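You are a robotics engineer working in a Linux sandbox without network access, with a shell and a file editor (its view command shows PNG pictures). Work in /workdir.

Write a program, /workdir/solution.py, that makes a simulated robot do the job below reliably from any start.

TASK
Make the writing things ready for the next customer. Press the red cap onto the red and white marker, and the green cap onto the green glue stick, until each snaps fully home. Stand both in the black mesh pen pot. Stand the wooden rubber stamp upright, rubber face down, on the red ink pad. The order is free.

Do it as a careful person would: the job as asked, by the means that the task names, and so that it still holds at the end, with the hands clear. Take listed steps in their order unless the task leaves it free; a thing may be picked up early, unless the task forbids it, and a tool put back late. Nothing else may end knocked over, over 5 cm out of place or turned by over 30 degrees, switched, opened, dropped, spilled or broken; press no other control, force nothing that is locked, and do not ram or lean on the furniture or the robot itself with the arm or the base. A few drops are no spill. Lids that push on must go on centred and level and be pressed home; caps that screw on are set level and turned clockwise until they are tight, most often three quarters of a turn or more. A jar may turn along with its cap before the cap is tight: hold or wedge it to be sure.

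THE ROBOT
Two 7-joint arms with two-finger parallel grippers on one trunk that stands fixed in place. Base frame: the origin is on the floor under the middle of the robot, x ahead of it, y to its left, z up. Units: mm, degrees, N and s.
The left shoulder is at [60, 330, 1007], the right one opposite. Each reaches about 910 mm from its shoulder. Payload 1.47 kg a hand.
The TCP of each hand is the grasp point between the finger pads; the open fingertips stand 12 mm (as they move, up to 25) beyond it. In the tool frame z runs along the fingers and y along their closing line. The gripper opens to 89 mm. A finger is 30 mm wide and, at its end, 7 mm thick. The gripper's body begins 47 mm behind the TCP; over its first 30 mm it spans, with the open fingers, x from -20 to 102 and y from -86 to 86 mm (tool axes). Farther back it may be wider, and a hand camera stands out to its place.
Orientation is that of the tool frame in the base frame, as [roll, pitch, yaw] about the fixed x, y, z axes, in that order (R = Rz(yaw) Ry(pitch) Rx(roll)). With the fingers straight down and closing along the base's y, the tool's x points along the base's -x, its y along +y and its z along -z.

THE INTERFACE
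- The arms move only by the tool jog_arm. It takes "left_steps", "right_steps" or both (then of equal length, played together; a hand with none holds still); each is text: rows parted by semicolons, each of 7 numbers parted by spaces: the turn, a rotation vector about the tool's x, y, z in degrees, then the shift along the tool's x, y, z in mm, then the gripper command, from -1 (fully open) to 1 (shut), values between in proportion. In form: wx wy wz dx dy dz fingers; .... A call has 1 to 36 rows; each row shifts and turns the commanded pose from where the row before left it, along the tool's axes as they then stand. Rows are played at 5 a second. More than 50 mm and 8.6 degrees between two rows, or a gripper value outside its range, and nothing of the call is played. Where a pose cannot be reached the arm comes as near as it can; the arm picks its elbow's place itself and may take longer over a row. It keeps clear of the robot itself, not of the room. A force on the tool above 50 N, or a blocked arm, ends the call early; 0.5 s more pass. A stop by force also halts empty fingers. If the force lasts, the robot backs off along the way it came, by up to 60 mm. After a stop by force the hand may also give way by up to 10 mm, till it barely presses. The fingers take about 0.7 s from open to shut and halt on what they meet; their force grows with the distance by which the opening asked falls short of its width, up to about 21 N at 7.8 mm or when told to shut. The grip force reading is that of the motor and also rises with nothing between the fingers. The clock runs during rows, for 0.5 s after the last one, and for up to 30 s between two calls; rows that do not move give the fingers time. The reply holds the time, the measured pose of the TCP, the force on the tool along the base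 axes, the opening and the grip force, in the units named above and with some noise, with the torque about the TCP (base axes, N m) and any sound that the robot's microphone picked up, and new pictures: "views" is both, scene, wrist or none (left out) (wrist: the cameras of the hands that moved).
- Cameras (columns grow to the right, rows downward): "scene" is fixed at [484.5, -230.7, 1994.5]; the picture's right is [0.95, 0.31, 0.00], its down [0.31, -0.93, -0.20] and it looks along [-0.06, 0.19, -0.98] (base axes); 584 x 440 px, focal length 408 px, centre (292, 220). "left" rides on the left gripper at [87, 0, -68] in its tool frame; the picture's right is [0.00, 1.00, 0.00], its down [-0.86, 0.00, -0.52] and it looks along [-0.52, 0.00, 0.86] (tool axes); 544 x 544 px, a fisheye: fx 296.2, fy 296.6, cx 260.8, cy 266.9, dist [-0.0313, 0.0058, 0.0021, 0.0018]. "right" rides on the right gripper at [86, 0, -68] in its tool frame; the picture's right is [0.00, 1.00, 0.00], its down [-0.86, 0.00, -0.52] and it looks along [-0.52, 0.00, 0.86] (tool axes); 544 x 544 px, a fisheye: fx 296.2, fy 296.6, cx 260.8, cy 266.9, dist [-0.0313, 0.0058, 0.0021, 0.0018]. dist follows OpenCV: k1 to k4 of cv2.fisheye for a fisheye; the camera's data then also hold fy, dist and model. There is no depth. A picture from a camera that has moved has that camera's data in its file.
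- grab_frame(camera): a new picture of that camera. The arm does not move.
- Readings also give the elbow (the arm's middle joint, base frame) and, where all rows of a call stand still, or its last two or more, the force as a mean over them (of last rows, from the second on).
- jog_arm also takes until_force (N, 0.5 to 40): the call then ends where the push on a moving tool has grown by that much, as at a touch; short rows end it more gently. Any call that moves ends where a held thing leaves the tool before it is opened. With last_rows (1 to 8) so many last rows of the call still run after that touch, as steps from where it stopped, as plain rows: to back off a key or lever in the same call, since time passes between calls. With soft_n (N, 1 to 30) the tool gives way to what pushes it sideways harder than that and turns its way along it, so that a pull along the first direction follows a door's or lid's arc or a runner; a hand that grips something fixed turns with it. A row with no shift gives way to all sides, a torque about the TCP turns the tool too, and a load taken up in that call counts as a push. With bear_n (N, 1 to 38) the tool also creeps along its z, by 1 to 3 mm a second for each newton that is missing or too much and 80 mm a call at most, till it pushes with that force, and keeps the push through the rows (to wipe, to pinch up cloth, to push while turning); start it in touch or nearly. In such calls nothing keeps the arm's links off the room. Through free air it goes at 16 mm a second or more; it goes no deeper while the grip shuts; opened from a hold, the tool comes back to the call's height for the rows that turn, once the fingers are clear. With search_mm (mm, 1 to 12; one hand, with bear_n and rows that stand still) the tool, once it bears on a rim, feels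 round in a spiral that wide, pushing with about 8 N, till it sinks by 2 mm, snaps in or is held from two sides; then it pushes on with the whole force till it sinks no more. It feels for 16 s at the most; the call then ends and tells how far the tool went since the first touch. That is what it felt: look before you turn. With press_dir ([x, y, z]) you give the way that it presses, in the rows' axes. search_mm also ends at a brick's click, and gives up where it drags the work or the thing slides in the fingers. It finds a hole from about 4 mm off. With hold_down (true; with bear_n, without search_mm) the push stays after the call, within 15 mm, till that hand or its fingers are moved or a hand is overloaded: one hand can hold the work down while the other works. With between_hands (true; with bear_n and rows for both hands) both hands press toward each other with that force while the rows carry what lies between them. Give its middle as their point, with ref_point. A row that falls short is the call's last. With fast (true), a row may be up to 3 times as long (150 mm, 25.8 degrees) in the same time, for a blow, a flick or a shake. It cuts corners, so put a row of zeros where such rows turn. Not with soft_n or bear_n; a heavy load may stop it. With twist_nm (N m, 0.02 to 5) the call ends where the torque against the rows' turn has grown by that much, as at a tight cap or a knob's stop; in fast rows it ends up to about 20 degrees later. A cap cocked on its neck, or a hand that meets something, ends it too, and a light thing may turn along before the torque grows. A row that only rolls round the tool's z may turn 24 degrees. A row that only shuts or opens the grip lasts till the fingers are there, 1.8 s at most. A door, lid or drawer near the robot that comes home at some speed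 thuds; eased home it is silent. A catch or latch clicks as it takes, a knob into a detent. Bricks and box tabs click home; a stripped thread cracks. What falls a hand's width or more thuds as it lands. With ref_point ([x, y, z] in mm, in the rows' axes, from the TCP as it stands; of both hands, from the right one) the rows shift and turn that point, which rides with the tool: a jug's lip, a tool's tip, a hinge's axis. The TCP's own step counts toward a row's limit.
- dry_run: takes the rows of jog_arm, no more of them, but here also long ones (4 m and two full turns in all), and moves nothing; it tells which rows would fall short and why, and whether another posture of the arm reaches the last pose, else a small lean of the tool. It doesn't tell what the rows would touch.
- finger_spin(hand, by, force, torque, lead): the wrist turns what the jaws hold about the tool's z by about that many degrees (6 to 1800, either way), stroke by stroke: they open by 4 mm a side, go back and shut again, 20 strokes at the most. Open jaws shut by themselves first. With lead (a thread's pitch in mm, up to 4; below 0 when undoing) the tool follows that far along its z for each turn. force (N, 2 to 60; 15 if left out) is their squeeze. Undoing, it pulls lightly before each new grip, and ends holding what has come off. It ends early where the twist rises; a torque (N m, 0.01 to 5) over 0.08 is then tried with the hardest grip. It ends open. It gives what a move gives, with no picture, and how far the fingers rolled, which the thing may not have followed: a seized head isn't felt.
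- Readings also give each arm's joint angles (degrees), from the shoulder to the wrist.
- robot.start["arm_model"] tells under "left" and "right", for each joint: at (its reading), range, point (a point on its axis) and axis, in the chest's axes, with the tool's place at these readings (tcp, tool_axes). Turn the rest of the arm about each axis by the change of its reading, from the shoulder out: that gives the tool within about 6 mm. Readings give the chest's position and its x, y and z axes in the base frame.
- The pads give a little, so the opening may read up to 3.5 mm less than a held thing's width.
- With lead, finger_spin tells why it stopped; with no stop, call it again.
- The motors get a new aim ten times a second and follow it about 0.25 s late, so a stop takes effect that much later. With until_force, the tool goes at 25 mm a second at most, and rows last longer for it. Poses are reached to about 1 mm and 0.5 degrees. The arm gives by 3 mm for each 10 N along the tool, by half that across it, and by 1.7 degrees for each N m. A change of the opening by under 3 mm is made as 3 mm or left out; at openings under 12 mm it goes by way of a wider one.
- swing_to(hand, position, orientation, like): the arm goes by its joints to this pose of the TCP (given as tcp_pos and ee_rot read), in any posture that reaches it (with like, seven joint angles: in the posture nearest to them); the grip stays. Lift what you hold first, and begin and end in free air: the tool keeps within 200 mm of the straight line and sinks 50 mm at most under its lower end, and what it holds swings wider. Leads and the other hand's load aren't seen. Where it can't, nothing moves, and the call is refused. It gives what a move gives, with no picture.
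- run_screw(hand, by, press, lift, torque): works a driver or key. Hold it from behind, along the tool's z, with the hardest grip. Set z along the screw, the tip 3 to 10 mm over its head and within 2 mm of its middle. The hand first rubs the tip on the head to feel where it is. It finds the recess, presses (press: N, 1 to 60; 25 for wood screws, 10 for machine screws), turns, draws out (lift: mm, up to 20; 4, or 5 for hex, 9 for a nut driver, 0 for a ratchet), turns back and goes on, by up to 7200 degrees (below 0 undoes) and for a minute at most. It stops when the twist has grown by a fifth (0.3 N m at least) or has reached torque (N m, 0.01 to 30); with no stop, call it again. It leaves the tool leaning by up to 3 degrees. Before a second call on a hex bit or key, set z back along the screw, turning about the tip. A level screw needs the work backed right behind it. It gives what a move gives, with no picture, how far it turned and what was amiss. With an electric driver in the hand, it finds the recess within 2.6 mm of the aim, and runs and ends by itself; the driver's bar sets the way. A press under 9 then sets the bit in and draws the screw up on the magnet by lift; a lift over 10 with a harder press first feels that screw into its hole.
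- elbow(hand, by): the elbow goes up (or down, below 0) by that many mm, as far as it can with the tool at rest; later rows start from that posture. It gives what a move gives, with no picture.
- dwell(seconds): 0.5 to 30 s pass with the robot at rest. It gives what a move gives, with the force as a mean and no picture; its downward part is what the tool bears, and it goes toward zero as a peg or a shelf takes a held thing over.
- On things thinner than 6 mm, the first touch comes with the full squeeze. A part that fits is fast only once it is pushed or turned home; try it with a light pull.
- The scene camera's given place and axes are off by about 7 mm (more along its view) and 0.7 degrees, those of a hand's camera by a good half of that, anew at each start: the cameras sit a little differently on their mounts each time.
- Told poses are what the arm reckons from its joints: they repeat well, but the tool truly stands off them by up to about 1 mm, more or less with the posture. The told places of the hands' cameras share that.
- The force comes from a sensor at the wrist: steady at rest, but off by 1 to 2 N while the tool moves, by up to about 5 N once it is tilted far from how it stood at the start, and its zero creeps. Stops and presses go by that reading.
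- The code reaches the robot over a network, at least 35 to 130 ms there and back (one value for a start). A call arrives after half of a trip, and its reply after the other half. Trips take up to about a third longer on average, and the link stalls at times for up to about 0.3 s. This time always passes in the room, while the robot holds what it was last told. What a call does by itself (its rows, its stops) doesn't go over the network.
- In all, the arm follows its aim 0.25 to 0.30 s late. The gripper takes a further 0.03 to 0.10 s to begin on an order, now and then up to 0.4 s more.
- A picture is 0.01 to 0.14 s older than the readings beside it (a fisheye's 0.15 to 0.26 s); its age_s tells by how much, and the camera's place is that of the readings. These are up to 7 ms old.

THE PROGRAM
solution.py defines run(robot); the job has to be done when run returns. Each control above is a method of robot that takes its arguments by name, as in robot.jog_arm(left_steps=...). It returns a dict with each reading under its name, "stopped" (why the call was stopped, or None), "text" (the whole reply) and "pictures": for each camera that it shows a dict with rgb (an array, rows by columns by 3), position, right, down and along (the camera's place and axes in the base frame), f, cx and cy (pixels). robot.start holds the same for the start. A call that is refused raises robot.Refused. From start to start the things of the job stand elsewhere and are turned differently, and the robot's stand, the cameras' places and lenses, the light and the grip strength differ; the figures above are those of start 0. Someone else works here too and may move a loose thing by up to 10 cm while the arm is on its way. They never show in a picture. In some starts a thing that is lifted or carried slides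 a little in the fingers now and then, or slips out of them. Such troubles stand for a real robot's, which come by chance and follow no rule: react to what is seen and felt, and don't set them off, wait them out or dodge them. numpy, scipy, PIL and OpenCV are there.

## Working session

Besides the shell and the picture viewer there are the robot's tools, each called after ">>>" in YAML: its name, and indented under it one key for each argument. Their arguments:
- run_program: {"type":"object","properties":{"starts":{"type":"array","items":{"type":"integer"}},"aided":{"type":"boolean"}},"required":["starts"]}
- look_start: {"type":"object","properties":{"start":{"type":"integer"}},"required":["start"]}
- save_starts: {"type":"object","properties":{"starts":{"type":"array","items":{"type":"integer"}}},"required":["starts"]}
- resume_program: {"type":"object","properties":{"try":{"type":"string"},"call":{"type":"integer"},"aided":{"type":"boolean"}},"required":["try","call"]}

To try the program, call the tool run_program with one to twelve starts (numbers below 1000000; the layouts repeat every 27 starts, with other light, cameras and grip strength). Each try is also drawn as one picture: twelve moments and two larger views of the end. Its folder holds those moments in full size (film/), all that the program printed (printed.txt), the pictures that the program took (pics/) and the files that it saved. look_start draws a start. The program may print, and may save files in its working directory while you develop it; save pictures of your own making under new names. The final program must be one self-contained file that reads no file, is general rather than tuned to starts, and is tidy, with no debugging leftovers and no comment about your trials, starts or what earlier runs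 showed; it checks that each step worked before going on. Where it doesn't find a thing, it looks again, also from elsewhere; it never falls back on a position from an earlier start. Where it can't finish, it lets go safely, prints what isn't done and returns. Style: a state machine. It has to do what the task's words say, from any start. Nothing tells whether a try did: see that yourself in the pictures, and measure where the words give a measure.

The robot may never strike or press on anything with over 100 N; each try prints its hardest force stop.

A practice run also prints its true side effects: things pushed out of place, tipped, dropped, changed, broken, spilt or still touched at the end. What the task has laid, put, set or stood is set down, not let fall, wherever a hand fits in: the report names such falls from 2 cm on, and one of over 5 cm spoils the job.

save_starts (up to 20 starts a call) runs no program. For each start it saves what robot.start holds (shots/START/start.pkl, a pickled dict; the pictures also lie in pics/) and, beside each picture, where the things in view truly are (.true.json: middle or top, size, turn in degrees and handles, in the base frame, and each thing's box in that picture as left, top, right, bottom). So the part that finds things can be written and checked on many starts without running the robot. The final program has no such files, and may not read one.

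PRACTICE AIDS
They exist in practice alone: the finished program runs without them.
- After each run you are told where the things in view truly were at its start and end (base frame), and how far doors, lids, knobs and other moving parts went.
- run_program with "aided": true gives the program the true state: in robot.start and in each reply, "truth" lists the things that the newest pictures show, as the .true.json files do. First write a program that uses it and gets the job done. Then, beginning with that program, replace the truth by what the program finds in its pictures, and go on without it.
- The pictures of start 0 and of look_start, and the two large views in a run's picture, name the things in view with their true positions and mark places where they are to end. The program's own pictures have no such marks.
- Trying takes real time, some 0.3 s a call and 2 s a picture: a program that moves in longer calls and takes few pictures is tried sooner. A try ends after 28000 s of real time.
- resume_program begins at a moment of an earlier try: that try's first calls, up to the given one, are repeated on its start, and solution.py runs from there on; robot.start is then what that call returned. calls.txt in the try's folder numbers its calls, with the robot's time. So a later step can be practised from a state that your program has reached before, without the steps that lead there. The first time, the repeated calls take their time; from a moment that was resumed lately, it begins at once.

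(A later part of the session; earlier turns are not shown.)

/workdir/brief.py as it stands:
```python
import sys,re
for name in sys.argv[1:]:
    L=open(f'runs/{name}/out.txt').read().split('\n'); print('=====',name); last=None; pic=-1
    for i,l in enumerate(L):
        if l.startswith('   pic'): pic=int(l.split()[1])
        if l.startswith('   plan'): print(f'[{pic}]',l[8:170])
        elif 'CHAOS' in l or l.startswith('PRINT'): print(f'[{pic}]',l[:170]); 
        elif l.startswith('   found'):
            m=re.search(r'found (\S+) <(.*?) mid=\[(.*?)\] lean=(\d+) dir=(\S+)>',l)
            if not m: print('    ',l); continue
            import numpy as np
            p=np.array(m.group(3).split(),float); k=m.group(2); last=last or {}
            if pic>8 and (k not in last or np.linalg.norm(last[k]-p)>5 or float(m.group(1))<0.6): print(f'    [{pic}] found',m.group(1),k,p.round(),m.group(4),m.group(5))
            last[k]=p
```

>>> run_program:
  starts: [66,67,68,69,70,71]

```text
start 66: the program ran to its end; ended at 749 s after 432 calls; force stops 0; side effects: marker on the floor; marker/cap on the floor; marker/cap was dropped, not set down; glue stick/cap was dropped, not set down; picture: runs/031_start66/film.png
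truly, at the start (base frame, mm): marker middle [487.0, 200.0, 919.0], turned -90.0 degrees; pen pot middle [540.0, 108.0, 959.0], turned 108.0 degrees; glue stick middle [419.0, -189.0, 954.0], turned -57.0 degrees; rubber stamp middle [711.0, -218.0, 949.0], turned 64.0 degrees; ink pad middle [681.0, 7.0, 917.0], turned -119.0 degrees; glue stick cap middle [480.0, -150.0, 925.0], turned -90.0 degrees; marker cap middle [470.0, 300.0, 932.0], turned -90.0 degrees
truly, at the end (base frame, mm): marker middle [297.0, -181.0, 9.0], turned 51.0 degrees; pen pot middle [540.0, 108.0, 959.0], turned 108.0 degrees; glue stick middle [547.0, 103.0, 958.0], turned 46.0 degrees; rubber stamp middle [686.0, 4.0, 963.0], turned -102.0 degrees; ink pad middle [681.0, 7.0, 917.0], turned -119.0 degrees; box lid middle [725.0, 510.0, 1005.0], turned -86.0 degrees; bell plunger middle [710.0, -310.0, 966.0], slid to -0.0 (shut 0.0, open 4.0); glue stick cap middle [547.0, 103.0, 996.0], turned -72.0 degrees
truly, parts that move: bell plunger slides from 0 (shut) to 4 (open) mm: -0 at the start, -0 to -0 on the way, -0 at the end; ink pad lid turns from 0 (shut) to 150 (open) degrees: 150 at the start, 150 to 150 on the way, 150 at the end; candy scale tare button slides from 0 (shut) to 2 (open) mm: -0 at the start, -0 to -0 on the way, -0 at the end; top right unit drawer slides from 0 (shut) to 475 (open) mm: 0 at the start, 0 to 0 on the way, 0 at the end; second right unit drawer slides from 0 (shut) to 475 (open) mm: 0 at the start, 0 to 0 on the way, 0 at the end; toy car front wheels turns from 0 (shut) to 360 (open) degrees: -0 at the start, -0 to -0 on the way, -0 at the end
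Starting over from a fresh look: the held thing left the tool (practice).
Starting over from a fresh look: the held thing left the tool (practice).
Starting over from a fresh look: the held thing left the tool (practice).
Not done: the marker does not stand in the pot.

start 67: the program ran to its end; ended at 725 s after 422 calls; force stops 0; side effects: none; picture: runs/031_start67/film.png
truly, at the start (base frame, mm): marker middle [437.0, 150.0, 919.0], turned -90.0 degrees; pen pot middle [411.0, -36.0, 959.0], turned -97.0 degrees; glue stick middle [447.0, -293.0, 954.0], turned -94.0 degrees; rubber stamp middle [919.0, -211.0, 949.0], turned -44.0 degrees; ink pad middle [638.0, -9.0, 917.0], turned -171.0 degrees; glue stick cap middle [430.0, -200.0, 925.0], turned -90.0 degrees; marker cap middle [420.0, 250.0, 932.0], turned -90.0 degrees
truly, at the end (base frame, mm): marker middle [395.0, -40.0, 976.0], turned 142.0 degrees; pen pot middle [411.0, -36.0, 959.0], turned -97.0 degrees; glue stick middle [422.0, -45.0, 958.0], turned -29.0 degrees; rubber stamp middle [638.0, -9.0, 963.0], turned 0.0 degrees; ink pad middle [637.0, -9.0, 917.0], turned -171.0 degrees; box lid middle [675.0, 460.0, 1005.0], turned -86.0 degrees; bell plunger middle [660.0, -360.0, 966.0], slid to -0.0 (shut 0.0, open 4.0); gift box middle [675.0, 460.0, 958.0], turned -86.0 degrees; desk bell middle [660.0, -360.0, 933.0], turned -90.0 degrees; gift card middle [640.0, 310.0, 910.0], turned -88.0 degrees; marker cap middle [383.0, -52.0, 1022.0], turned 177.0 degrees
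truly, parts that move: candy scale tare button slides from 0 (shut) to 2 (open) mm: -0 at the start, -0 to -0 on the way, -0 at the end; toy car front wheels turns from 0 (shut) to 360 (open) degrees: -0 at the start, -0 to -0 on the way, -0 at the end; ink pad lid turns from 0 (shut) to 150 (open) degrees: 150 at the start, 150 to 150 on the way, 150 at the end; bell plunger slides from 0 (shut) to 4 (open) mm: -0 at the start, -0 to -0 on the way, -0 at the end; spray bottle trigger turns from 0 (shut) to 20 (open) degrees: -0 at the start, -0 to -0 on the way, -0 at the end; top right unit drawer slides from 0 (shut) to 475 (open) mm: 0 at the start, 0 to 0 on the way, 0 at the end
Starting over from a fresh look: the held thing left the tool (practice).
Starting over from a fresh look: the held thing left the tool (practice).
Starting over from a fresh look: the held thing left the tool (practice).
The writing things are ready.

start 68: the program ran to its end; ended at 949 s after 585 calls; force stops 0; side effects: none; picture: runs/031_start68/film.png
truly, at the start (base frame, mm): marker middle [387.0, 150.0, 919.0], turned -90.0 degrees; pen pot middle [410.0, -72.0, 959.0], turned 66.0 degrees; glue stick middle [519.0, -334.0, 954.0], turned -28.0 degrees; rubber stamp middle [720.0, -168.0, 949.0], turned 37.0 degrees; ink pad middle [600.0, -21.0, 917.0], turned 26.0 degrees; glue stick cap middle [380.0, -200.0, 925.0], turned -90.0 degrees; marker cap middle [370.0, 250.0, 932.0], turned -90.0 degrees; ink pad lid middle [569.0, 44.0, 936.0], turned to 150.0 degrees (shut 0.0, open 150.0)
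truly, at the end (base frame, mm): marker middle [397.0, -95.0, 977.0], turned -93.0 degrees; pen pot middle [411.0, -72.0, 959.0], turned 65.0 degrees; glue stick middle [418.0, -66.0, 958.0], turned -45.0 degrees; rubber stamp middle [607.0, -14.0, 963.0], turned 11.0 degrees; ink pad middle [600.0, -21.0, 917.0], turned 26.0 degrees; box lid middle [625.0, 460.0, 1005.0], turned -86.0 degrees; bell plunger middle [610.0, -360.0, 966.0], slid to -0.0 (shut 0.0, open 4.0); gift box middle [625.0, 460.0, 958.0], turned -86.0 degrees; desk bell middle [610.0, -360.0, 933.0], turned -90.0 degrees; marker cap middle [397.0, -95.0, 1027.0], turned 110.0 degrees; gift card middle [590.0, 310.0, 910.0], turned -88.0 degrees; glue stick cap middle [418.0, -66.0, 996.0], turned -128.0 degrees
truly, parts that move: ink pad lid turns from 0 (shut) to 150 (open) degrees: 150 at the start, 150 to 150 on the way, 150 at the end; bell plunger slides from 0 (shut) to 4 (open) mm: -0 at the start, -0 to -0 on the way, -0 at the end; candy scale tare button slides from 0 (shut) to 2 (open) mm: -0 at the start, -0 to -0 on the way, -0 at the end; toy car front wheels turns from 0 (shut) to 360 (open) degrees: -0 at the start, -0 to -0 on the way, -0 at the end; spray bottle trigger turns from 0 (shut) to 20 (open) degrees: -0 at the start, -0 to -0 on the way, -0 at the end; top right unit drawer slides from 0 (shut) to 475 (open) mm: 0 at the start, 0 to 0 on the way, 0 at the end
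Starting over from a fresh look: the held thing left the tool (practice).
Starting over from a fresh look: the right arm fell short.
Starting over from a fresh look: the right arm fell short.
Starting over from a fresh look: the right arm fell short.
Starting over from a fresh look: the right arm fell short.
Starting over from a fresh look: the right arm fell short.
Starting over from a fresh look: the right arm fell short.
Starting over from a fresh look: the right arm fell short.
Starting over from a fresh look: the right arm fell short.
Starting over from a fresh look: the right arm fell short.
Starting over from a fresh look: the right arm fell short.
Starting over from a fresh look: the right arm fell short.
Starting over from a fresh look: the right arm fell short.
Starting over from a fresh look: the right arm fell short.
Starting over from a fresh look: the right arm fell short.
Starting over from a fresh look: the right arm fell short.
Starting over from a fresh look: the right arm fell short.
Starting over from a fresh look: the right arm fell short.
Starting over from a fresh look: the right arm fell short.
Starting over from a fresh look: the held thing left the tool (practice).
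Starting over from a fresh look: the held thing left the tool (practice).
The writing things are ready.

start 69: the program ran to its end; ended at 617 s after 370 calls; force stops 0; side effects: glue stick/cap on the floor; picture: runs/031_start69/film.png
truly, at the start (base frame, mm): marker middle [437.0, 100.0, 919.0], turned -90.0 degrees; pen pot middle [546.0, 12.0, 959.0], turned -47.0 degrees; glue stick middle [452.0, -343.0, 954.0], turned 144.0 degrees; rubber stamp middle [688.0, -28.0, 949.0], turned 178.0 degrees; ink pad middle [656.0, -117.0, 917.0], turned 166.0 degrees; marker cap middle [420.0, 200.0, 932.0], turned -90.0 degrees; glue stick cap middle [430.0, -250.0, 925.0], turned -90.0 degrees
truly, at the end (base frame, mm): marker middle [529.0, 23.0, 978.0], turned 94.0 degrees; pen pot middle [546.0, 12.0, 959.0], turned -47.0 degrees; glue stick middle [452.0, -343.0, 954.0], turned 144.0 degrees; rubber stamp middle [657.0, -116.0, 963.0], turned 172.0 degrees; ink pad middle [656.0, -117.0, 917.0], turned 166.0 degrees; box lid middle [675.0, 410.0, 1005.0], turned -86.0 degrees; bell plunger middle [660.0, -410.0, 966.0], slid to -0.0 (shut 0.0, open 4.0); gift box middle [675.0, 410.0, 958.0], turned -86.0 degrees; desk bell middle [660.0, -410.0, 933.0], turned -90.0 degrees
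truly, parts that move: bell plunger slides from 0 (shut) to 4 (open) mm: -0 at the start, -0 to -0 on the way, -0 at the end; toy car front wheels turns from 0 (shut) to 360 (open) degrees: -0 at the start, -0 to -0 on the way, -0 at the end; candy scale tare button slides from 0 (shut) to 2 (open) mm: -0 at the start, -0 to -0 on the way, -0 at the end; ink pad lid turns from 0 (shut) to 150 (open) degrees: 150 at the start, 150 to 150 on the way, 150 at the end; toy car rear wheels turns from 0 (shut) to 360 (open) degrees: -0 at the start, -0 to -0 on the way, -0 at the end; top right unit drawer slides from 0 (shut) to 475 (open) mm: 0 at the start, 0 to 0 on the way, 0 at the end; spray bottle trigger turns from 0 (shut) to 20 (open) degrees: -0 at the start, -0 to -0 on the way, -0 at the end; light switch rocker turns from -7 (shut) to 7 (open) degrees: 7 at the start, 7 to 7 on the way, 7 at the end
Starting over from a fresh look: the held thing left the tool (practice).
Starting over from a fresh look: the right arm stopped: stopped in row 10 (right hand): the held thing left the tool; the commanded pose is now the measured one.
Starting over from a fresh look: the held thing left the tool (practice).
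Starting over from a fresh look: the right arm fell short.
Starting over from a fresh look: the right arm fell short.
Not done: the green cap is not pressed home; the glue stick does not stand in the pot.

start 70: the program ran to its end; ended at 777 s after 457 calls; force stops 0; side effects: none; picture: runs/031_start70/film.png
truly, at the start (base frame, mm): marker middle [437.0, 100.0, 919.0], turned -90.0 degrees; pen pot middle [402.0, -85.0, 959.0], turned -33.0 degrees; glue stick middle [456.0, -399.0, 954.0], turned 150.0 degrees; rubber stamp middle [665.0, -64.0, 949.0], turned 84.0 degrees; ink pad middle [548.0, -181.0, 917.0], turned 88.0 degrees; glue stick cap middle [430.0, -250.0, 925.0], turned -90.0 degrees; marker cap middle [420.0, 200.0, 932.0], turned -90.0 degrees; ink pad lid middle [476.0, -179.0, 936.0], turned to 150.0 degrees (shut 0.0, open 150.0); scribbled gift card middle [645.0, 130.0, 910.0], turned -102.0 degrees; wrapped gift middle [765.0, 80.0, 940.0], turned -98.0 degrees; gift card middle [640.0, 260.0, 910.0], turned -88.0 degrees
truly, at the end (base frame, mm): marker middle [386.0, -95.0, 977.0], turned -165.0 degrees; pen pot middle [402.0, -85.0, 959.0], turned -33.0 degrees; glue stick middle [411.0, -81.0, 958.0], turned -159.0 degrees; rubber stamp middle [545.0, -184.0, 963.0], turned -89.0 degrees; ink pad middle [548.0, -181.0, 917.0], turned 88.0 degrees; box lid middle [675.0, 410.0, 1005.0], turned -86.0 degrees; bell plunger middle [660.0, -410.0, 966.0], slid to -0.0 (shut 0.0, open 4.0); marker cap middle [386.0, -95.0, 1027.0], turned 161.0 degrees; gift box middle [675.0, 410.0, 958.0], turned -86.0 degrees; ink pad lid middle [476.0, -179.0, 936.0], turned to 150.0 degrees (shut 0.0, open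 150.0); desk bell middle [660.0, -410.0, 933.0], turned -90.0 degrees; glue stick cap middle [411.0, -81.0, 996.0], turned 164.0 degrees; gift card middle [640.0, 260.0, 910.0], turned -88.0 degrees
truly, parts that move: ink pad lid turns from 0 (shut) to 150 (open) degrees: 150 at the start, 150 to 150 on the way, 150 at the end; bell plunger slides from 0 (shut) to 4 (open) mm: -0 at the start, -0 to -0 on the way, -0 at the end; toy car front wheels turns from 0 (shut) to 360 (open) degrees: -0 at the start, -0 to -0 on the way, -0 at the end; candy scale tare button slides from 0 (shut) to 2 (open) mm: -0 at the start, -0 to -0 on the way, -0 at the end; top right unit drawer slides from 0 (shut) to 475 (open) mm: 0 at the start, 0 to 0 on the way, 0 at the end; second right unit drawer slides from 0 (shut) to 475 (open) mm: 0 at the start, 0 to 0 on the way, 0 at the end; toy car rear wheels turns from 0 (shut) to 360 (open) degrees: -0 at the start, -0 to -0 on the way, -0 at the end
Starting over from a fresh look: the held thing left the tool (practice).
Starting over from a fresh look: the held thing left the tool (practice).
Starting over from a fresh look: the held thing left the tool (practice).
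The writing things are ready.

start 71: the program ran to its end; ended at 1021 s after 608 calls; force stops 0; side effects: none; picture: runs/031_start71/film.png
truly, at the start (base frame, mm): marker middle [437.0, 150.0, 919.0], turned -90.0 degrees; pen pot middle [524.0, 49.0, 959.0], turned -17.0 degrees; glue stick middle [351.0, -88.0, 954.0], turned 179.0 degrees; rubber stamp middle [630.0, -264.0, 949.0], turned -92.0 degrees; ink pad middle [531.0, -138.0, 917.0], turned -86.0 degrees; glue stick cap middle [430.0, -200.0, 925.0], turned -90.0 degrees; ink pad lid middle [603.0, -133.0, 936.0], turned to 150.0 degrees (shut 0.0, open 150.0); marker cap middle [420.0, 250.0, 932.0], turned -90.0 degrees; receipt card middle [655.0, -160.0, 910.0], turned -94.0 degrees; bell plunger middle [660.0, -360.0, 966.0], slid to -0.0 (shut 0.0, open 4.0)
truly, at the end (base frame, mm): marker middle [510.0, 31.0, 978.0], turned 45.0 degrees; pen pot middle [524.0, 49.0, 959.0], turned -17.0 degrees; glue stick middle [531.0, 53.0, 958.0], turned -169.0 degrees; rubber stamp middle [531.0, -142.0, 963.0], turned -86.0 degrees; ink pad middle [531.0, -141.0, 917.0], turned -89.0 degrees; box lid middle [675.0, 460.0, 1005.0], turned -86.0 degrees; bell plunger middle [660.0, -360.0, 966.0], slid to -0.0 (shut 0.0, open 4.0); gift box middle [675.0, 460.0, 958.0], turned -86.0 degrees; desk bell middle [660.0, -360.0, 933.0], turned -90.0 degrees; gift card middle [640.0, 310.0, 910.0], turned -88.0 degrees
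truly, parts that move: ink pad lid turns from 0 (shut) to 150 (open) degrees: 150 at the start, 148.2 to 150 on the way, 148.2 at the end; bell plunger slides from 0 (shut) to 4 (open) mm: -0 at the start, -0 to -0 on the way, -0 at the end; candy scale tare button slides from 0 (shut) to 2 (open) mm: -0 at the start, -0 to -0 on the way, -0 at the end; toy car front wheels turns from 0 (shut) to 360 (open) degrees: -0 at the start, -0 to -0 on the way, -0 at the end; top right unit drawer slides from 0 (shut) to 475 (open) mm: 0 at the start, 0 to 0 on the way, 0 at the end; second right unit drawer slides from 0 (shut) to 475 (open) mm: 0 at the start, 0 to 0 on the way, 0 at the end
Starting over from a fresh look: the held thing left the tool (practice).
Starting over from a fresh look: the held thing left the tool (practice).
Starting over from a fresh look: the held thing left the tool (practice).
Starting over from a fresh look: the left arm fell short.
Starting over from a fresh look: the left arm fell short.
Starting over from a fresh look: the right arm fell short.
Starting over from a fresh look: the right arm fell short.
Starting over from a fresh look: the left arm fell short.
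Starting over from a fresh look: the left arm fell short.
The writing things are ready.
```

```bash
cd /workdir; ls; ls runs | tail -8; python3 brief.py 031_start68 031_start69 031_start71 | head -250
```

```text
base.py
brief.py
build.sh
c0.txt
c1.txt
cal012.pkl
cand
chaos.py
chaos_late.py
dcam.py
dev.py
dev_list.py
devtail.py
edit.py
exp1.py
exp2.py
exp3.py
exp4.py
exp5.py
exp6.py
exp7.py
exp8.py
feats.pkl
find1.txt
logs.py
mont.py
o1
o2
out.txt
pics
replay.py
runs
sets.py
shots
show.py
sol_keep.py
solution.py
src
src_016
src_017
start0
t.py
t_cand.py
t_cov.py
t_feat.py
t_find.py
t_gate.py
t_plan.py
t_search.py
t_slips.py
t_stamp.py
truecal.pkl
truecal.py
v
029_start47
030_start47
031_start66
031_start67
031_start68
031_start69
031_start70
031_start71
===== 031_start68
[7] cost=8 right stamp->ink pad upend=False leeway=8 w=31 take=([ 716.9 -168.2  982.7] az=14 tilt=12) put=([596.9 -20.6 996.7] az=-0 tilt=12) 1
[10]    CHAOS drop <stamp mid=[ 627.6  -54.6 1017.8] lean=0 dir=-152>
[10] PRINT Starting over from a fresh look: the held thing left the tool (practice).
    [18] found 0.65 stamp [ 659. -107.  925.] 88 -66
[18] cost=60 right stamp->None upend=True leeway=8 w=31 take=([ 671.2 -134.   939.6] az=114 tilt=45) put=([ 497.5 -214.8  978.6] az=44 tilt=-43) 1
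[22] PRINT Starting over from a fresh look: the right arm fell short.
[22] PRINT Starting over from a fresh look: the right arm fell short.
[22] PRINT Starting over from a fresh look: the right arm fell short.
[22] PRINT Starting over from a fresh look: the right arm fell short.
[22] PRINT Starting over from a fresh look: the right arm fell short.
    [30] found 0.74 stamp [ 487. -224.  949.] 0 133
[30] cost=6 right stamp->ink pad upend=False leeway=8 w=31 take=([ 486.8 -223.9  983. ] az=14 tilt=0) put=([599.8 -21.3 997. ] az=75 tilt=0) 1
[35] cost=4 right green cap->glue stick upend=False leeway=8 w=25 take=([ 379.5 -200.4  944. ] az=22 tilt=0) put=([ 518.3 -334.8 1021.5] az=-91 tilt=0) 1
[35] PRINT Starting over from a fresh look: the right arm fell short.
[35] PRINT Starting over from a fresh look: the right arm fell short.
[35] PRINT Starting over from a fresh look: the right arm fell short.
[35] PRINT Starting over from a fresh look: the right arm fell short.
[35] PRINT Starting over from a fresh look: the right arm fell short.
[35] PRINT Starting over from a fresh look: the right arm fell short.
[35] PRINT Starting over from a fresh look: the right arm fell short.
[35] PRINT Starting over from a fresh look: the right arm fell short.
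[35] PRINT Starting over from a fresh look: the right arm fell short.
[35] PRINT Starting over from a fresh look: the right arm fell short.
[35] PRINT Starting over from a fresh look: the right arm fell short.
[35] PRINT Starting over from a fresh look: the right arm fell short.
[35] PRINT Starting over from a fresh look: the right arm fell short.
    [43] found 0.80 stamp [600. -20. 963.] 0 15
[43] cost=10 right green cap->glue stick upend=False leeway=8 w=25 take=([ 377.1 -201.2  943.7] az=22 tilt=12) put=([ 515.9 -334.3 1021.2] az=-1 tilt=12) 1
[47] cost=16 right capped glue stick->pen pot upend=False leeway=8 w=25 take=([ 518.6 -335.1 1011. ] az=-1 tilt=0) put=([ 415.6  -68.3 1015. ] az=36 tilt=0) 1
[50]    CHAOS drop <capped glue stick mid=[ 431.4 -108.1 1079. ] lean=0 dir=34>
[50] PRINT Starting over from a fresh look: the held thing left the tool (practice).
    [58] found 0.87 stamp [607. -14. 963.] 0 -168
    [58] found 0.87 capped glue stick [ 601. -228.  922.] 90 24
[58] cost=16 right capped glue stick->None upend=False leeway=8 w=25 take=([ 600.5 -228.1  935.8] az=24 tilt=0) put=([ 536.4 -247.7  935.8] az=-140 tilt=0) 1
[63] cost=10 right capped glue stick->None upend=True leeway=8 w=25 take=([ 530.2 -253.   936.7] az=40 tilt=60) put=([ 526.  -245.5  965.2] az=10 tilt=-30) 1
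[68] cost=20 right capped glue stick->pen pot upend=False leeway=8 w=25 take=([ 510.  -249.3 1010.7] az=10 tilt=12) put=([ 413.9  -70.  1014.7] az=36 tilt=12) 1
[73] cost=14 right marker->None upend=True leeway=8 w=18 take=([381.  150.2 939.4] az=-0 tilt=45) put=([375.4 147.8 978.6] az=145 tilt=-45) 1
[78] cost=4 left red cap->marker upend=False leeway=8 w=18 take=([369.6 250.2 952. ] az=-14 tilt=0) put=([ 392.2  135.9 1053.5] az=-105 tilt=0) 1
[82] cost=-2 right capped marker->pen pot upend=False leeway=8 w=18 take=([ 391.8  136.7 1039. ] az=55 tilt=0) put=([ 391.8  -83.  1043. ] az=37 tilt=0) 1
[85]    CHAOS drop <capped marker mid=[ 391.3  -26.  1098. ] lean=0 dir=-54>
[85] PRINT Starting over from a fresh look: the held thing left the tool (practice).
    [93] found 0.98 capped marker [391. -26. 978.] 0 10
    [93] found 0.72 capped glue stick [418. -67. 962.] 0 -2
[93] cost=30 left capped marker->pen pot upend=False leeway=8 w=18 take=([ 388.7  -22.1 1038. ] az=-62 tilt=24) put=([ 401.8  -87.  1042. ] az=-126 tilt=24) 1
    [106] found 0.96 capped marker [397. -96. 982.] 0 -6
[106] PRINT The writing things are ready.
===== 031_start69
[7] cost=11 right stamp->ink pad upend=False leeway=8 w=31 take=([684.9 -28.6 982.7] az=26 tilt=12) put=([ 653.2 -116.7  996.7] az=20 tilt=12) 1
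[10]    CHAOS drop <stamp mid=[ 660.3 -103.2 1015.3] lean=0 dir=-8>
[10] PRINT Starting over from a fresh look: the held thing left the tool (practice).
    [18] found 0.86 stamp [ 660. -102.  963.] 0 -5
[18] cost=12 right stamp->ink pad upend=False leeway=8 w=31 take=([ 655.8 -104.2  996. ] az=21 tilt=24) put=([ 650.7 -118.   996. ] az=20 tilt=24) 1
[23] cost=6 right green cap->glue stick upend=False leeway=8 w=25 take=([ 428.9 -249.4  944. ] az=-18 tilt=0) put=([ 451.4 -341.8 1021.5] az=-92 tilt=0) 1
[26] PRINT Starting over from a fresh look: the right arm stopped: stopped in row 10 (right hand): the held thing left the tool; the commanded pose is now the measured one.
    [34] found 0.78 stamp [ 656. -116.  963.] 0 -9
    [34] found 0.38 green cap [ 892. -403.  922.] 90 -96
[34] cost=12 left marker->None upend=True leeway=8 w=18 take=([430.2 100.3 939.4] az=-0 tilt=45) put=([414.5  67.7 978.6] az=-94 tilt=-45) 1
[39] cost=4 left red cap->marker upend=False leeway=8 w=18 take=([419.1 200.8 952. ] az=-20 tilt=0) put=([ 415.1   88.9 1053.5] az=-124 tilt=0) 1
[43] cost=-4 left capped marker->pen pot upend=False leeway=8 w=18 take=([ 413.2   90.1 1038.7] az=-34 tilt=12) put=([ 562.     2.7 1042.7] az=-33 tilt=12) 1
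[46]    CHAOS drop <capped marker mid=[ 527.    23.1 1095.3] lean=0 dir=113>
[46] PRINT Starting over from a fresh look: the held thing left the tool (practice).
    [54] found 0.92 capped marker [528.  24. 982.] 0 17
    [54] found 0.48 green cap [ 949. -420.  922.] 90 -9
[54] cost=288 right green cap->None upend=True leeway=0 w=25 take=([ 934.6 -417.9  936.7] az=-9 tilt=60) put=([ 590.3 -283.3  940.2] az=64 tilt=-30) 1
[55] PRINT Starting over from a fresh look: the right arm fell short.
[55] PRINT Starting over from a fresh look: the right arm fell short.
    [63] found 0.45 green cap [ 948. -422.  922.] 90 -9
    [71] found 0.39 green cap [ 451. -353.  926.] 0 -1
    [71] found 0.28 glue stick [720. 100. 922.] 90 85
    [79] found 0.38 green cap [ 924. -416.  922.] 90 -10
    [79] found 0.78 glue stick [ 451. -342.  954.] 0 -0
[79] PRINT Not done: the green cap is not pressed home; the glue stick does not stand in the pot.
===== 031_start71
[7] cost=0 right stamp->ink pad upend=False leeway=8 w=31 take=([ 628.9 -263.9  983. ] az=7 tilt=0) put=([ 530.1 -137.7  997. ] az=22 tilt=0) 1
[10]    CHAOS drop <stamp mid=[ 548.3 -160.8 1016.9] lean=0 dir=101>
[10] PRINT Starting over from a fresh look: the held thing left the tool (practice).
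    [18] found 0.62 stamp [ 512. -311.  925.] 88 -68
[18] cost=18 right stamp->None upend=True leeway=8 w=31 take=([ 521.8 -337.4  937.1] az=112 tilt=60) put=([ 546.7 -295.2  977.4] az=4 tilt=-28) 1
[23] cost=7 right stamp->ink pad upend=False leeway=8 w=31 take=([ 533.2 -297.5  982.7] az=4 tilt=12) put=([ 527.5 -138.   996.7] az=7 tilt=12) 1
[28] cost=5 right green cap->glue stick upend=False leeway=8 w=25 take=([ 429.  -199.9  944. ] az=4 tilt=0) put=([ 350.3  -88.1 1021.5] az=-50 tilt=0) 1
[32] cost=14 left capped glue stick->pen pot upend=False leeway=8 w=25 take=([ 349.7  -89.4 1011. ] az=-55 tilt=0) put=([ 529.4   44.8 1015. ] az=-31 tilt=0) 1
[35]    CHAOS drop <capped glue stick mid=[ 493.6   18.4 1078. ] lean=0 dir=24>
[35] PRINT Starting over from a fresh look: the held thing left the tool (practice).
    [43] found 0.81 stamp [ 531. -139.  963.] 0 97
    [43] found 0.14 capped glue stick [541.  70. 958.] 0 -2
[43] cost=14 left marker->None upend=True leeway=8 w=18 take=([430.7 149.7 939.4] az=-0 tilt=45) put=([406.2 118.1 978.6] az=-119 tilt=-45) 1
[48] cost=4 left red cap->marker upend=False leeway=8 w=18 take=([419.4 249.9 952. ] az=-13 tilt=0) put=([ 416.   137.4 1053.5] az=-118 tilt=0) 1
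[52] cost=-5 left capped marker->pen pot upend=False leeway=8 w=18 take=([ 413.7  138.4 1038.7] az=-28 tilt=12) put=([ 540.    38.9 1042.7] az=-31 tilt=12) 1
[55]    CHAOS drop <capped marker mid=[ 530.9   46.9 1097.9] lean=0 dir=82>
[55] PRINT Starting over from a fresh look: the held thing left the tool (practice).
    [63] found 0.98 capped marker [530.  47. 982.] 0 6
    [63] found 0.89 capped glue stick [625. -38. 922.] 90 53
[63] cost=55 right capped glue stick->None upend=False leeway=8 w=25 take=([624.9 -38.  935.8] az=53 tilt=0) put=([416.5 -32.2 935.8] az=160 tilt=0) 1
[68] cost=14 left capped glue stick->None upend=True leeway=8 w=25 take=([409.9 -29.6 936.7] az=-21 tilt=60) put=([412.2 -45.7 965.2] az=-105 tilt=-30) 1
[73] cost=67 left capped glue stick->pen pot upend=False leeway=8 w=25 take=([ 414.1  -30.2 1010.7] az=-45 tilt=12) put=([ 528.1   48.5 1014.7] az=-1 tilt=12) 1
[76] PRINT Starting over from a fresh look: the left arm fell short.
[76] PRINT Starting over from a fresh look: the left arm fell short.
    [84] found 0.87 capped glue stick [408. -26. 958.] 0 8
[84] cost=66 right capped glue stick->pen pot upend=False leeway=8 w=25 take=([ 406.5  -27.2 1010.7] az=41 tilt=12) put=([ 528.1   47.9 1014.7] az=9 tilt=12) 1
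[87] PRINT Starting over from a fresh look: the right arm fell short.
[87] PRINT Starting over from a fresh look: the right arm fell short.
    [95] found 0.92 capped glue stick [403. -30. 958.] 0 -3
[95] cost=74 left capped glue stick->pen pot upend=False leeway=8 w=25 take=([ 399.9  -26.7 1010. ] az=-46 tilt=24) put=([ 525.4   50.2 1014. ] az=-16 tilt=24) 1
[98] PRINT Starting over from a fresh look: the left arm fell short.
[98] PRINT Starting over from a fresh look: the left arm fell short.
    [106] found 0.92 capped marker [505.  34. 984.] 14 -153
    [106] found 0.91 capped glue stick [397. -25. 958.] 0 -1
[106] cost=68 left capped glue stick->pen pot upend=False leeway=8 w=25 take=([ 397.2  -25.4 1011. ] az=-47 tilt=0) put=([ 529.7   52.1 1015. ] az=29 tilt=0) 1
    [119] found 0.93 capped marker [510.  30. 984.] 14 -171
    [119] found 0.94 capped glue stick [530.  53. 962.] 0 6
[119] PRINT The writing things are ready.
```

```bash
cd /workdir; cat build.sh; wc -l src/*.py; cat src/a_motion.py
```

```text
#!/bin/bash
# usage: build.sh dev|final [extra.py]
cd /workdir
if [ "$1" = final ]; then cat src/*.py | grep -v '# DEV$' > solution.py; else cat src/*.py devtail.py $2 > solution.py; fi
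python -c "import ast;ast.parse(open('solution.py').read())"; wc -l solution.py
  310 src/a_motion.py
  236 src/b_shapes.py
  350 src/c_sight.py
  309 src/d_room.py
  496 src/e_job.py
 1701 total
import contextlib
import copy
import functools
import itertools
from collections import Counter, namedtuple
from dataclasses import dataclass, replace
from enum import Enum, auto
from operator import itemgetter

import cv2
import numpy as np
from scipy import ndimage
from scipy.spatial import ConvexHull, cKDTree
from scipy.spatial.transform import Rotation

UP = np.array([0.0, 0.0, 1.0])


class Retry(Exception):
    """A step did not work; the job goes on from a fresh look."""


# --------------------------------------------------------------------------
# Geometry
# --------------------------------------------------------------------------

def wrap(angle, period=360.0):
    return (angle + period / 2) % period - period / 2


def unit(v):
    return v / np.maximum(np.linalg.norm(v, axis=-1, keepdims=True), 1e-9)


def heading(azimuth):
    a = np.radians(azimuth)
    return np.array([np.cos(a), np.sin(a), 0.0])


def bearing(v):
    return float(np.degrees(np.arctan2(v[1], v[0])))


def gap(a, b):
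    """Distance between two points, seen from above."""
    return float(np.hypot(a[0] - b[0], a[1] - b[1]))


def turn(rotvec):
    """Rotation matrix of a rotation vector in degrees."""
    return cv2.Rodrigues(np.radians(np.asarray(rotvec, float)))[0]


@dataclass(frozen=True)
class Pose:
    """A tool pose whose closing line is level.

    The camera sits on the side that `azimuth` names, and the fingers lean
    that way by `tilt` from straight down.
    """
    at: np.ndarray
    azimuth: float
    tilt: float

    @property
    def axes(self):
        ahead = heading(self.azimuth)
        c, s = np.cos(np.radians(self.tilt)), np.sin(np.radians(self.tilt))
        across = np.array([ahead[1], -ahead[0], 0.0])
        return np.column_stack([c * ahead + s * UP, across, s * ahead - c * UP])

    def moved(self, shift):
        return replace(self, at=self.at + shift)

    def raised(self, height):
        return self.moved(height * UP)

    def towards(self, other, part):
        return Pose(self.at + part * (other.at - self.at),
                    self.azimuth + part * (other.azimuth - self.azimuth),
                    self.tilt + part * (other.tilt - self.tilt))


def subdivide(path, mm, degrees):
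    """The poses after the first of a path, in steps no larger than given."""
    poses = []
    for a, b in zip(path, path[1:]):
        angle = np.hypot(b.azimuth - a.azimuth, b.tilt - a.tilt)
        steps = max(np.linalg.norm(b.at - a.at) / mm, angle / degrees)
        count = int(np.ceil(steps - 1e-6))
        poses += [a.towards(b, (i + 1) / count) for i in range(count)]
    return poses


# --------------------------------------------------------------------------
# The arms
# --------------------------------------------------------------------------

WIDE_OPEN = 89.0
FINGER_HALF_WIDTH = 15.0
WRIST_BEHIND, WRIST_ASIDE = 247.0, 76.0
UPPER_ARM, FOREARM = 298.0, 351.0
WRIST_NEAR, WRIST_FAR = 200.0, 636.0
MAX_ROLL = 150.0
MAX_ROWS = 36


def fingertip(opening):
    """How far the fingertips stand beyond the TCP at this opening."""
    return float(np.interp(opening, [0, 25, 45, 65, 89], [24.5, 24.2, 22.5, 19, 12]))


@functools.lru_cache(maxsize=None)
def gripper_spheres(opening):
    """The gripper as spheres (x, y, z, radius) in the tool frame."""
    tip, half = fingertip(opening), opening / 2
    knuckle = np.interp(opening, [0, 45, 89], [-44, -52, -70])
    spheres = [(93, 0, -81, 21), (55, 0, -110, 10), (-45, 0, -90, 19), (-45, 0, -112, 19),
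               (0, 0, -69, 22), (0, 0, -175, 42), (0, 0, -215, 44), (0, 0, -255, 46)]
    for s in (-1, 1):
        spheres += [(x, s * (half + 3.5), tip - 3.5, 3.5) for x in (-12, -4, 4, 12)]
        spheres += [(x, s * (half + 6.5), tip - z, 7.5) for x in (-8, 8) for z in (15, 27, 39)]
        spheres += [(0, s * (half + 13 + 31 * k), (1 - k) * (tip - 45) + k * knuckle, 9)
                    for k in (0, 0.33, 0.67, 1)]
        spheres += [(x, s * y, -57, 10) for x in (-12, 12) for y in (14, 42)]
        spheres += [(0, s * 30, -69, 22), (0, s * 22, -100, 30), (0, s * 14, -135, 37)]
    return np.array(spheres, float)


class Arm:
    """One arm: its readings, its commanded pose and its moves."""

    def __init__(self, robot, side):
        self.robot, self.side = robot, side
        self.reply = robot.start
        model = robot.start["arm_model"][side]
        chest = np.array(robot.start["chest axes"], float).T
        self.shoulder = chest @ model["point"][0] + robot.start["chest position"]
        self.outward = np.sign(self.shoulder[1])
        self.asked_opening = WIDE_OPEN
        self.heard = ""
        roll = model["at"][-1] * model["axis"][-1][2]
        self._adopt_reading(self.radial(self.frame[0]) + roll)

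    # Readings

    @property
    def frame(self):
        """Measured position and axes of the tool."""
        angles = self.reply[self.side + "_ee_rot"]
        return (np.array(self.reply[self.side + "_tcp_pos"], float),
                Rotation.from_euler("xyz", angles, degrees=True).as_matrix())

    @property
    def opening(self):
        return self.reply[self.side + "_grip_width"]

    @property
    def force(self):
        now = self.reply[self.side + "_contact_force"]
        return np.array(self.reply.get(self.side + "_mean force", now), float)

    @property
    def fingertips(self):
        at, axes = self.frame
        return np.array([at + axes @ (0, s * (self.opening / 2 + 3.5), fingertip(self.opening)) for s in (-1, 1)])

    def _adopt_reading(self, near_azimuth):
        """Take the measured pose for the commanded one."""
        at, axes = self.frame
        azimuth = near_azimuth + wrap(bearing(axes[:, 1]) + 90 - near_azimuth)
        self.pose = Pose(at, azimuth, float(np.degrees(np.arctan2(axes[2, 0], -axes[2, 2]))))
        self._axes = axes

    # Reach

    def radial(self, point):
        return bearing(point - self.shoulder)

    def facing(self, at, azimuth, tilt):
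        """A pose whose azimuth is counted the way the wrist can roll to it."""
        radial = self.radial(at)
        return Pose(np.array(at, float), radial + wrap(azimuth - radial), float(tilt))

    def wrist(self, pose):
        along = pose.axes[:, 2]
        out = heading(self.radial(pose.at))
        return pose.at - WRIST_BEHIND * along - WRIST_ASIDE * unit(out - (out @ along) * along)

    def spare_reach(self, pose):
        """How much farther the arm could stretch at this pose; below zero if it can't be there."""
        wrist, radial = self.wrist(pose) - self.shoulder, self.radial(pose.at)
        length = np.linalg.norm(wrist)
        if length < WRIST_NEAR or wrist @ heading(radial) < 70 or abs(pose.azimuth - radial) > MAX_ROLL + 5:
            return -np.inf
        return WRIST_FAR - length

    def within_reach(self, pose):
        """The pose, drawn towards the shoulder as far as the arm's length demands."""
        while (np.linalg.norm(self.wrist(pose) - self.shoulder) > WRIST_FAR
               and gap(pose.at, self.shoulder) > 300):
            pose = pose.moved(-3 * heading(self.radial(pose.at)))
        return pose

    def climb(self, pose, level):
        """Poses from this one up to a level: straight up as long as the arm reaches."""
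        top = pose.raised(max(level - pose.at[2], 0))
        return [pose, *map(self.within_reach, subdivide([pose, top], 30, 1))]

    def spheres(self, pose, in_tool):
        """Spheres that ride with the tool, and those of the arm, in the base frame."""
        wrist = self.wrist(pose)
        length = min(np.linalg.norm(wrist - self.shoulder), UPPER_ARM + FOREARM - 1)
        line = unit(wrist - self.shoulder)
        foot = (UPPER_ARM ** 2 - FOREARM ** 2 + length ** 2) / (2 * length)
        rise = np.sqrt(max(UPPER_ARM ** 2 - foot ** 2, 0.0))
        elbow = self.shoulder + foot * line + rise * unit(UP - line[2] * line)
        links = [(*(wrist + k * (elbow - wrist)), 52) for k in np.linspace(0, 1, 6)]
        hand = np.column_stack([in_tool[:, :3] @ pose.axes.T + pose.at, in_tool[:, 3]])
        return np.vstack([hand, links])

    def can_follow(self, path):
        """Whether the controller would follow this path from the present pose."""
        poses = subdivide([self.pose, *path], 400, 40)[:MAX_ROWS]
        if not poses:
            return True
        try:
            reply = self.robot.dry_run(**{self.side + "_steps": self._rows(poses)})
        except self.robot.Refused:
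            return False
        return self.side + " hand would fall short" not in reply

    # Moves

    def _rows(self, poses):
        at, axes, rows = self.pose.at, self._axes, []
        grip = np.clip(1 - 2 * self.asked_opening / WIDE_OPEN, -1, 1)
        for pose in poses:
            spin = Rotation.from_matrix(axes.T @ pose.axes).as_rotvec(degrees=True)
            rows.append(" ".join(f"{v:.3f}" for v in (*spin, *axes.T @ (pose.at - at), grip)))
            at, axes = pose.at, pose.axes
        return "; ".join(rows)

    def _play(self, poses, **options):
        """Play one row a pose; returns why the arm stopped early, or None."""
        for first in range(0, len(poses), MAX_ROWS):
            part = poses[first:first + MAX_ROWS]
            self.reply = self.robot.jog_arm(**{self.side + "_steps": self._rows(part)}, **options)
            self.heard += str(self.reply.get("heard") or "")
            stopped = self.reply["stopped"]
            if stopped:
                at = self.frame[0]
                line = subdivide([self.pose, *part], 1.0, 0.5) or [self.pose]
                nearest = min(line, key=lambda pose: self._miss(pose))
                self._adopt_reading(nearest.azimuth)
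                if np.linalg.norm(nearest.at - at) < 2.5 and "as was asked" in stopped:
                    self.pose = replace(nearest, at=nearest.at + (at[2] - nearest.at[2]) * UP)
                    self._axes = self.pose.axes
                return stopped
            self.pose, self._axes = part[-1], part[-1].axes
        return None

    def _miss(self, pose):
        """How far the tool is from a pose, a degree counting as a millimetre."""
        at, axes = self.frame
        cosine = np.clip((np.trace(axes.T @ pose.axes) - 1) / 2, -1, 1)
        return np.linalg.norm(at - pose.at) + np.degrees(np.arccos(cosine))

    def move(self, *path, step=40.0):
        """Move through free air along a path and come to rest at its end."""
        poses = subdivide([self.pose, *path], step, 7.5)
        if len(poses) > 1:
            poses.insert(0, self.pose.towards(poses[0], 0.35))
            poses.insert(-1, poses[-2].towards(poses[-1], 0.65))
        stopped = self._play(poses + [path[-1]])
        if stopped:
            raise Retry(f"the {self.side} arm stopped: {stopped}")
        if self._miss(self.pose) > 8:
            self._adopt_reading(self.pose.azimuth)
            raise Retry(f"the {self.side} arm fell short")

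    def settle(self, pose):
        """Move to a pose close by and take out what the arm misses it by."""
        self.move(pose, step=15)
        for _ in range(2):
            miss = self.frame[0] - pose.at
            if np.linalg.norm(miss) < 0.4:
                break
            self.pose = pose.moved(miss)
            self.move(pose)

    def feel_down(self, depth, force=3.0, step=3.5):
        """Go straight down until something is touched; returns whether it was."""
        poses = subdivide([self.pose, self.pose.raised(-depth)], step, 7.5)
        stopped = self._play(poses, until_force=force)
        if stopped and "as was asked" not in stopped:
            raise Retry(f"the {self.side} arm stopped: {stopped}")
        return bool(stopped)

    def push(self, shift):
        """Shift the commanded pose while the tool bears on something."""
        poses = subdivide([self.pose, self.pose.moved(shift)], 5.0, 7.5)
        stopped = self._play(poses + [poses[-1]] * 2)
        if stopped:
            raise Retry(f"the {self.side} arm stopped: {stopped}")

    def grip(self, opening):
        """Drive the fingers to an opening and give them time to get there."""
        self.asked_opening = opening
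        self._play([self.pose] * 3)
```

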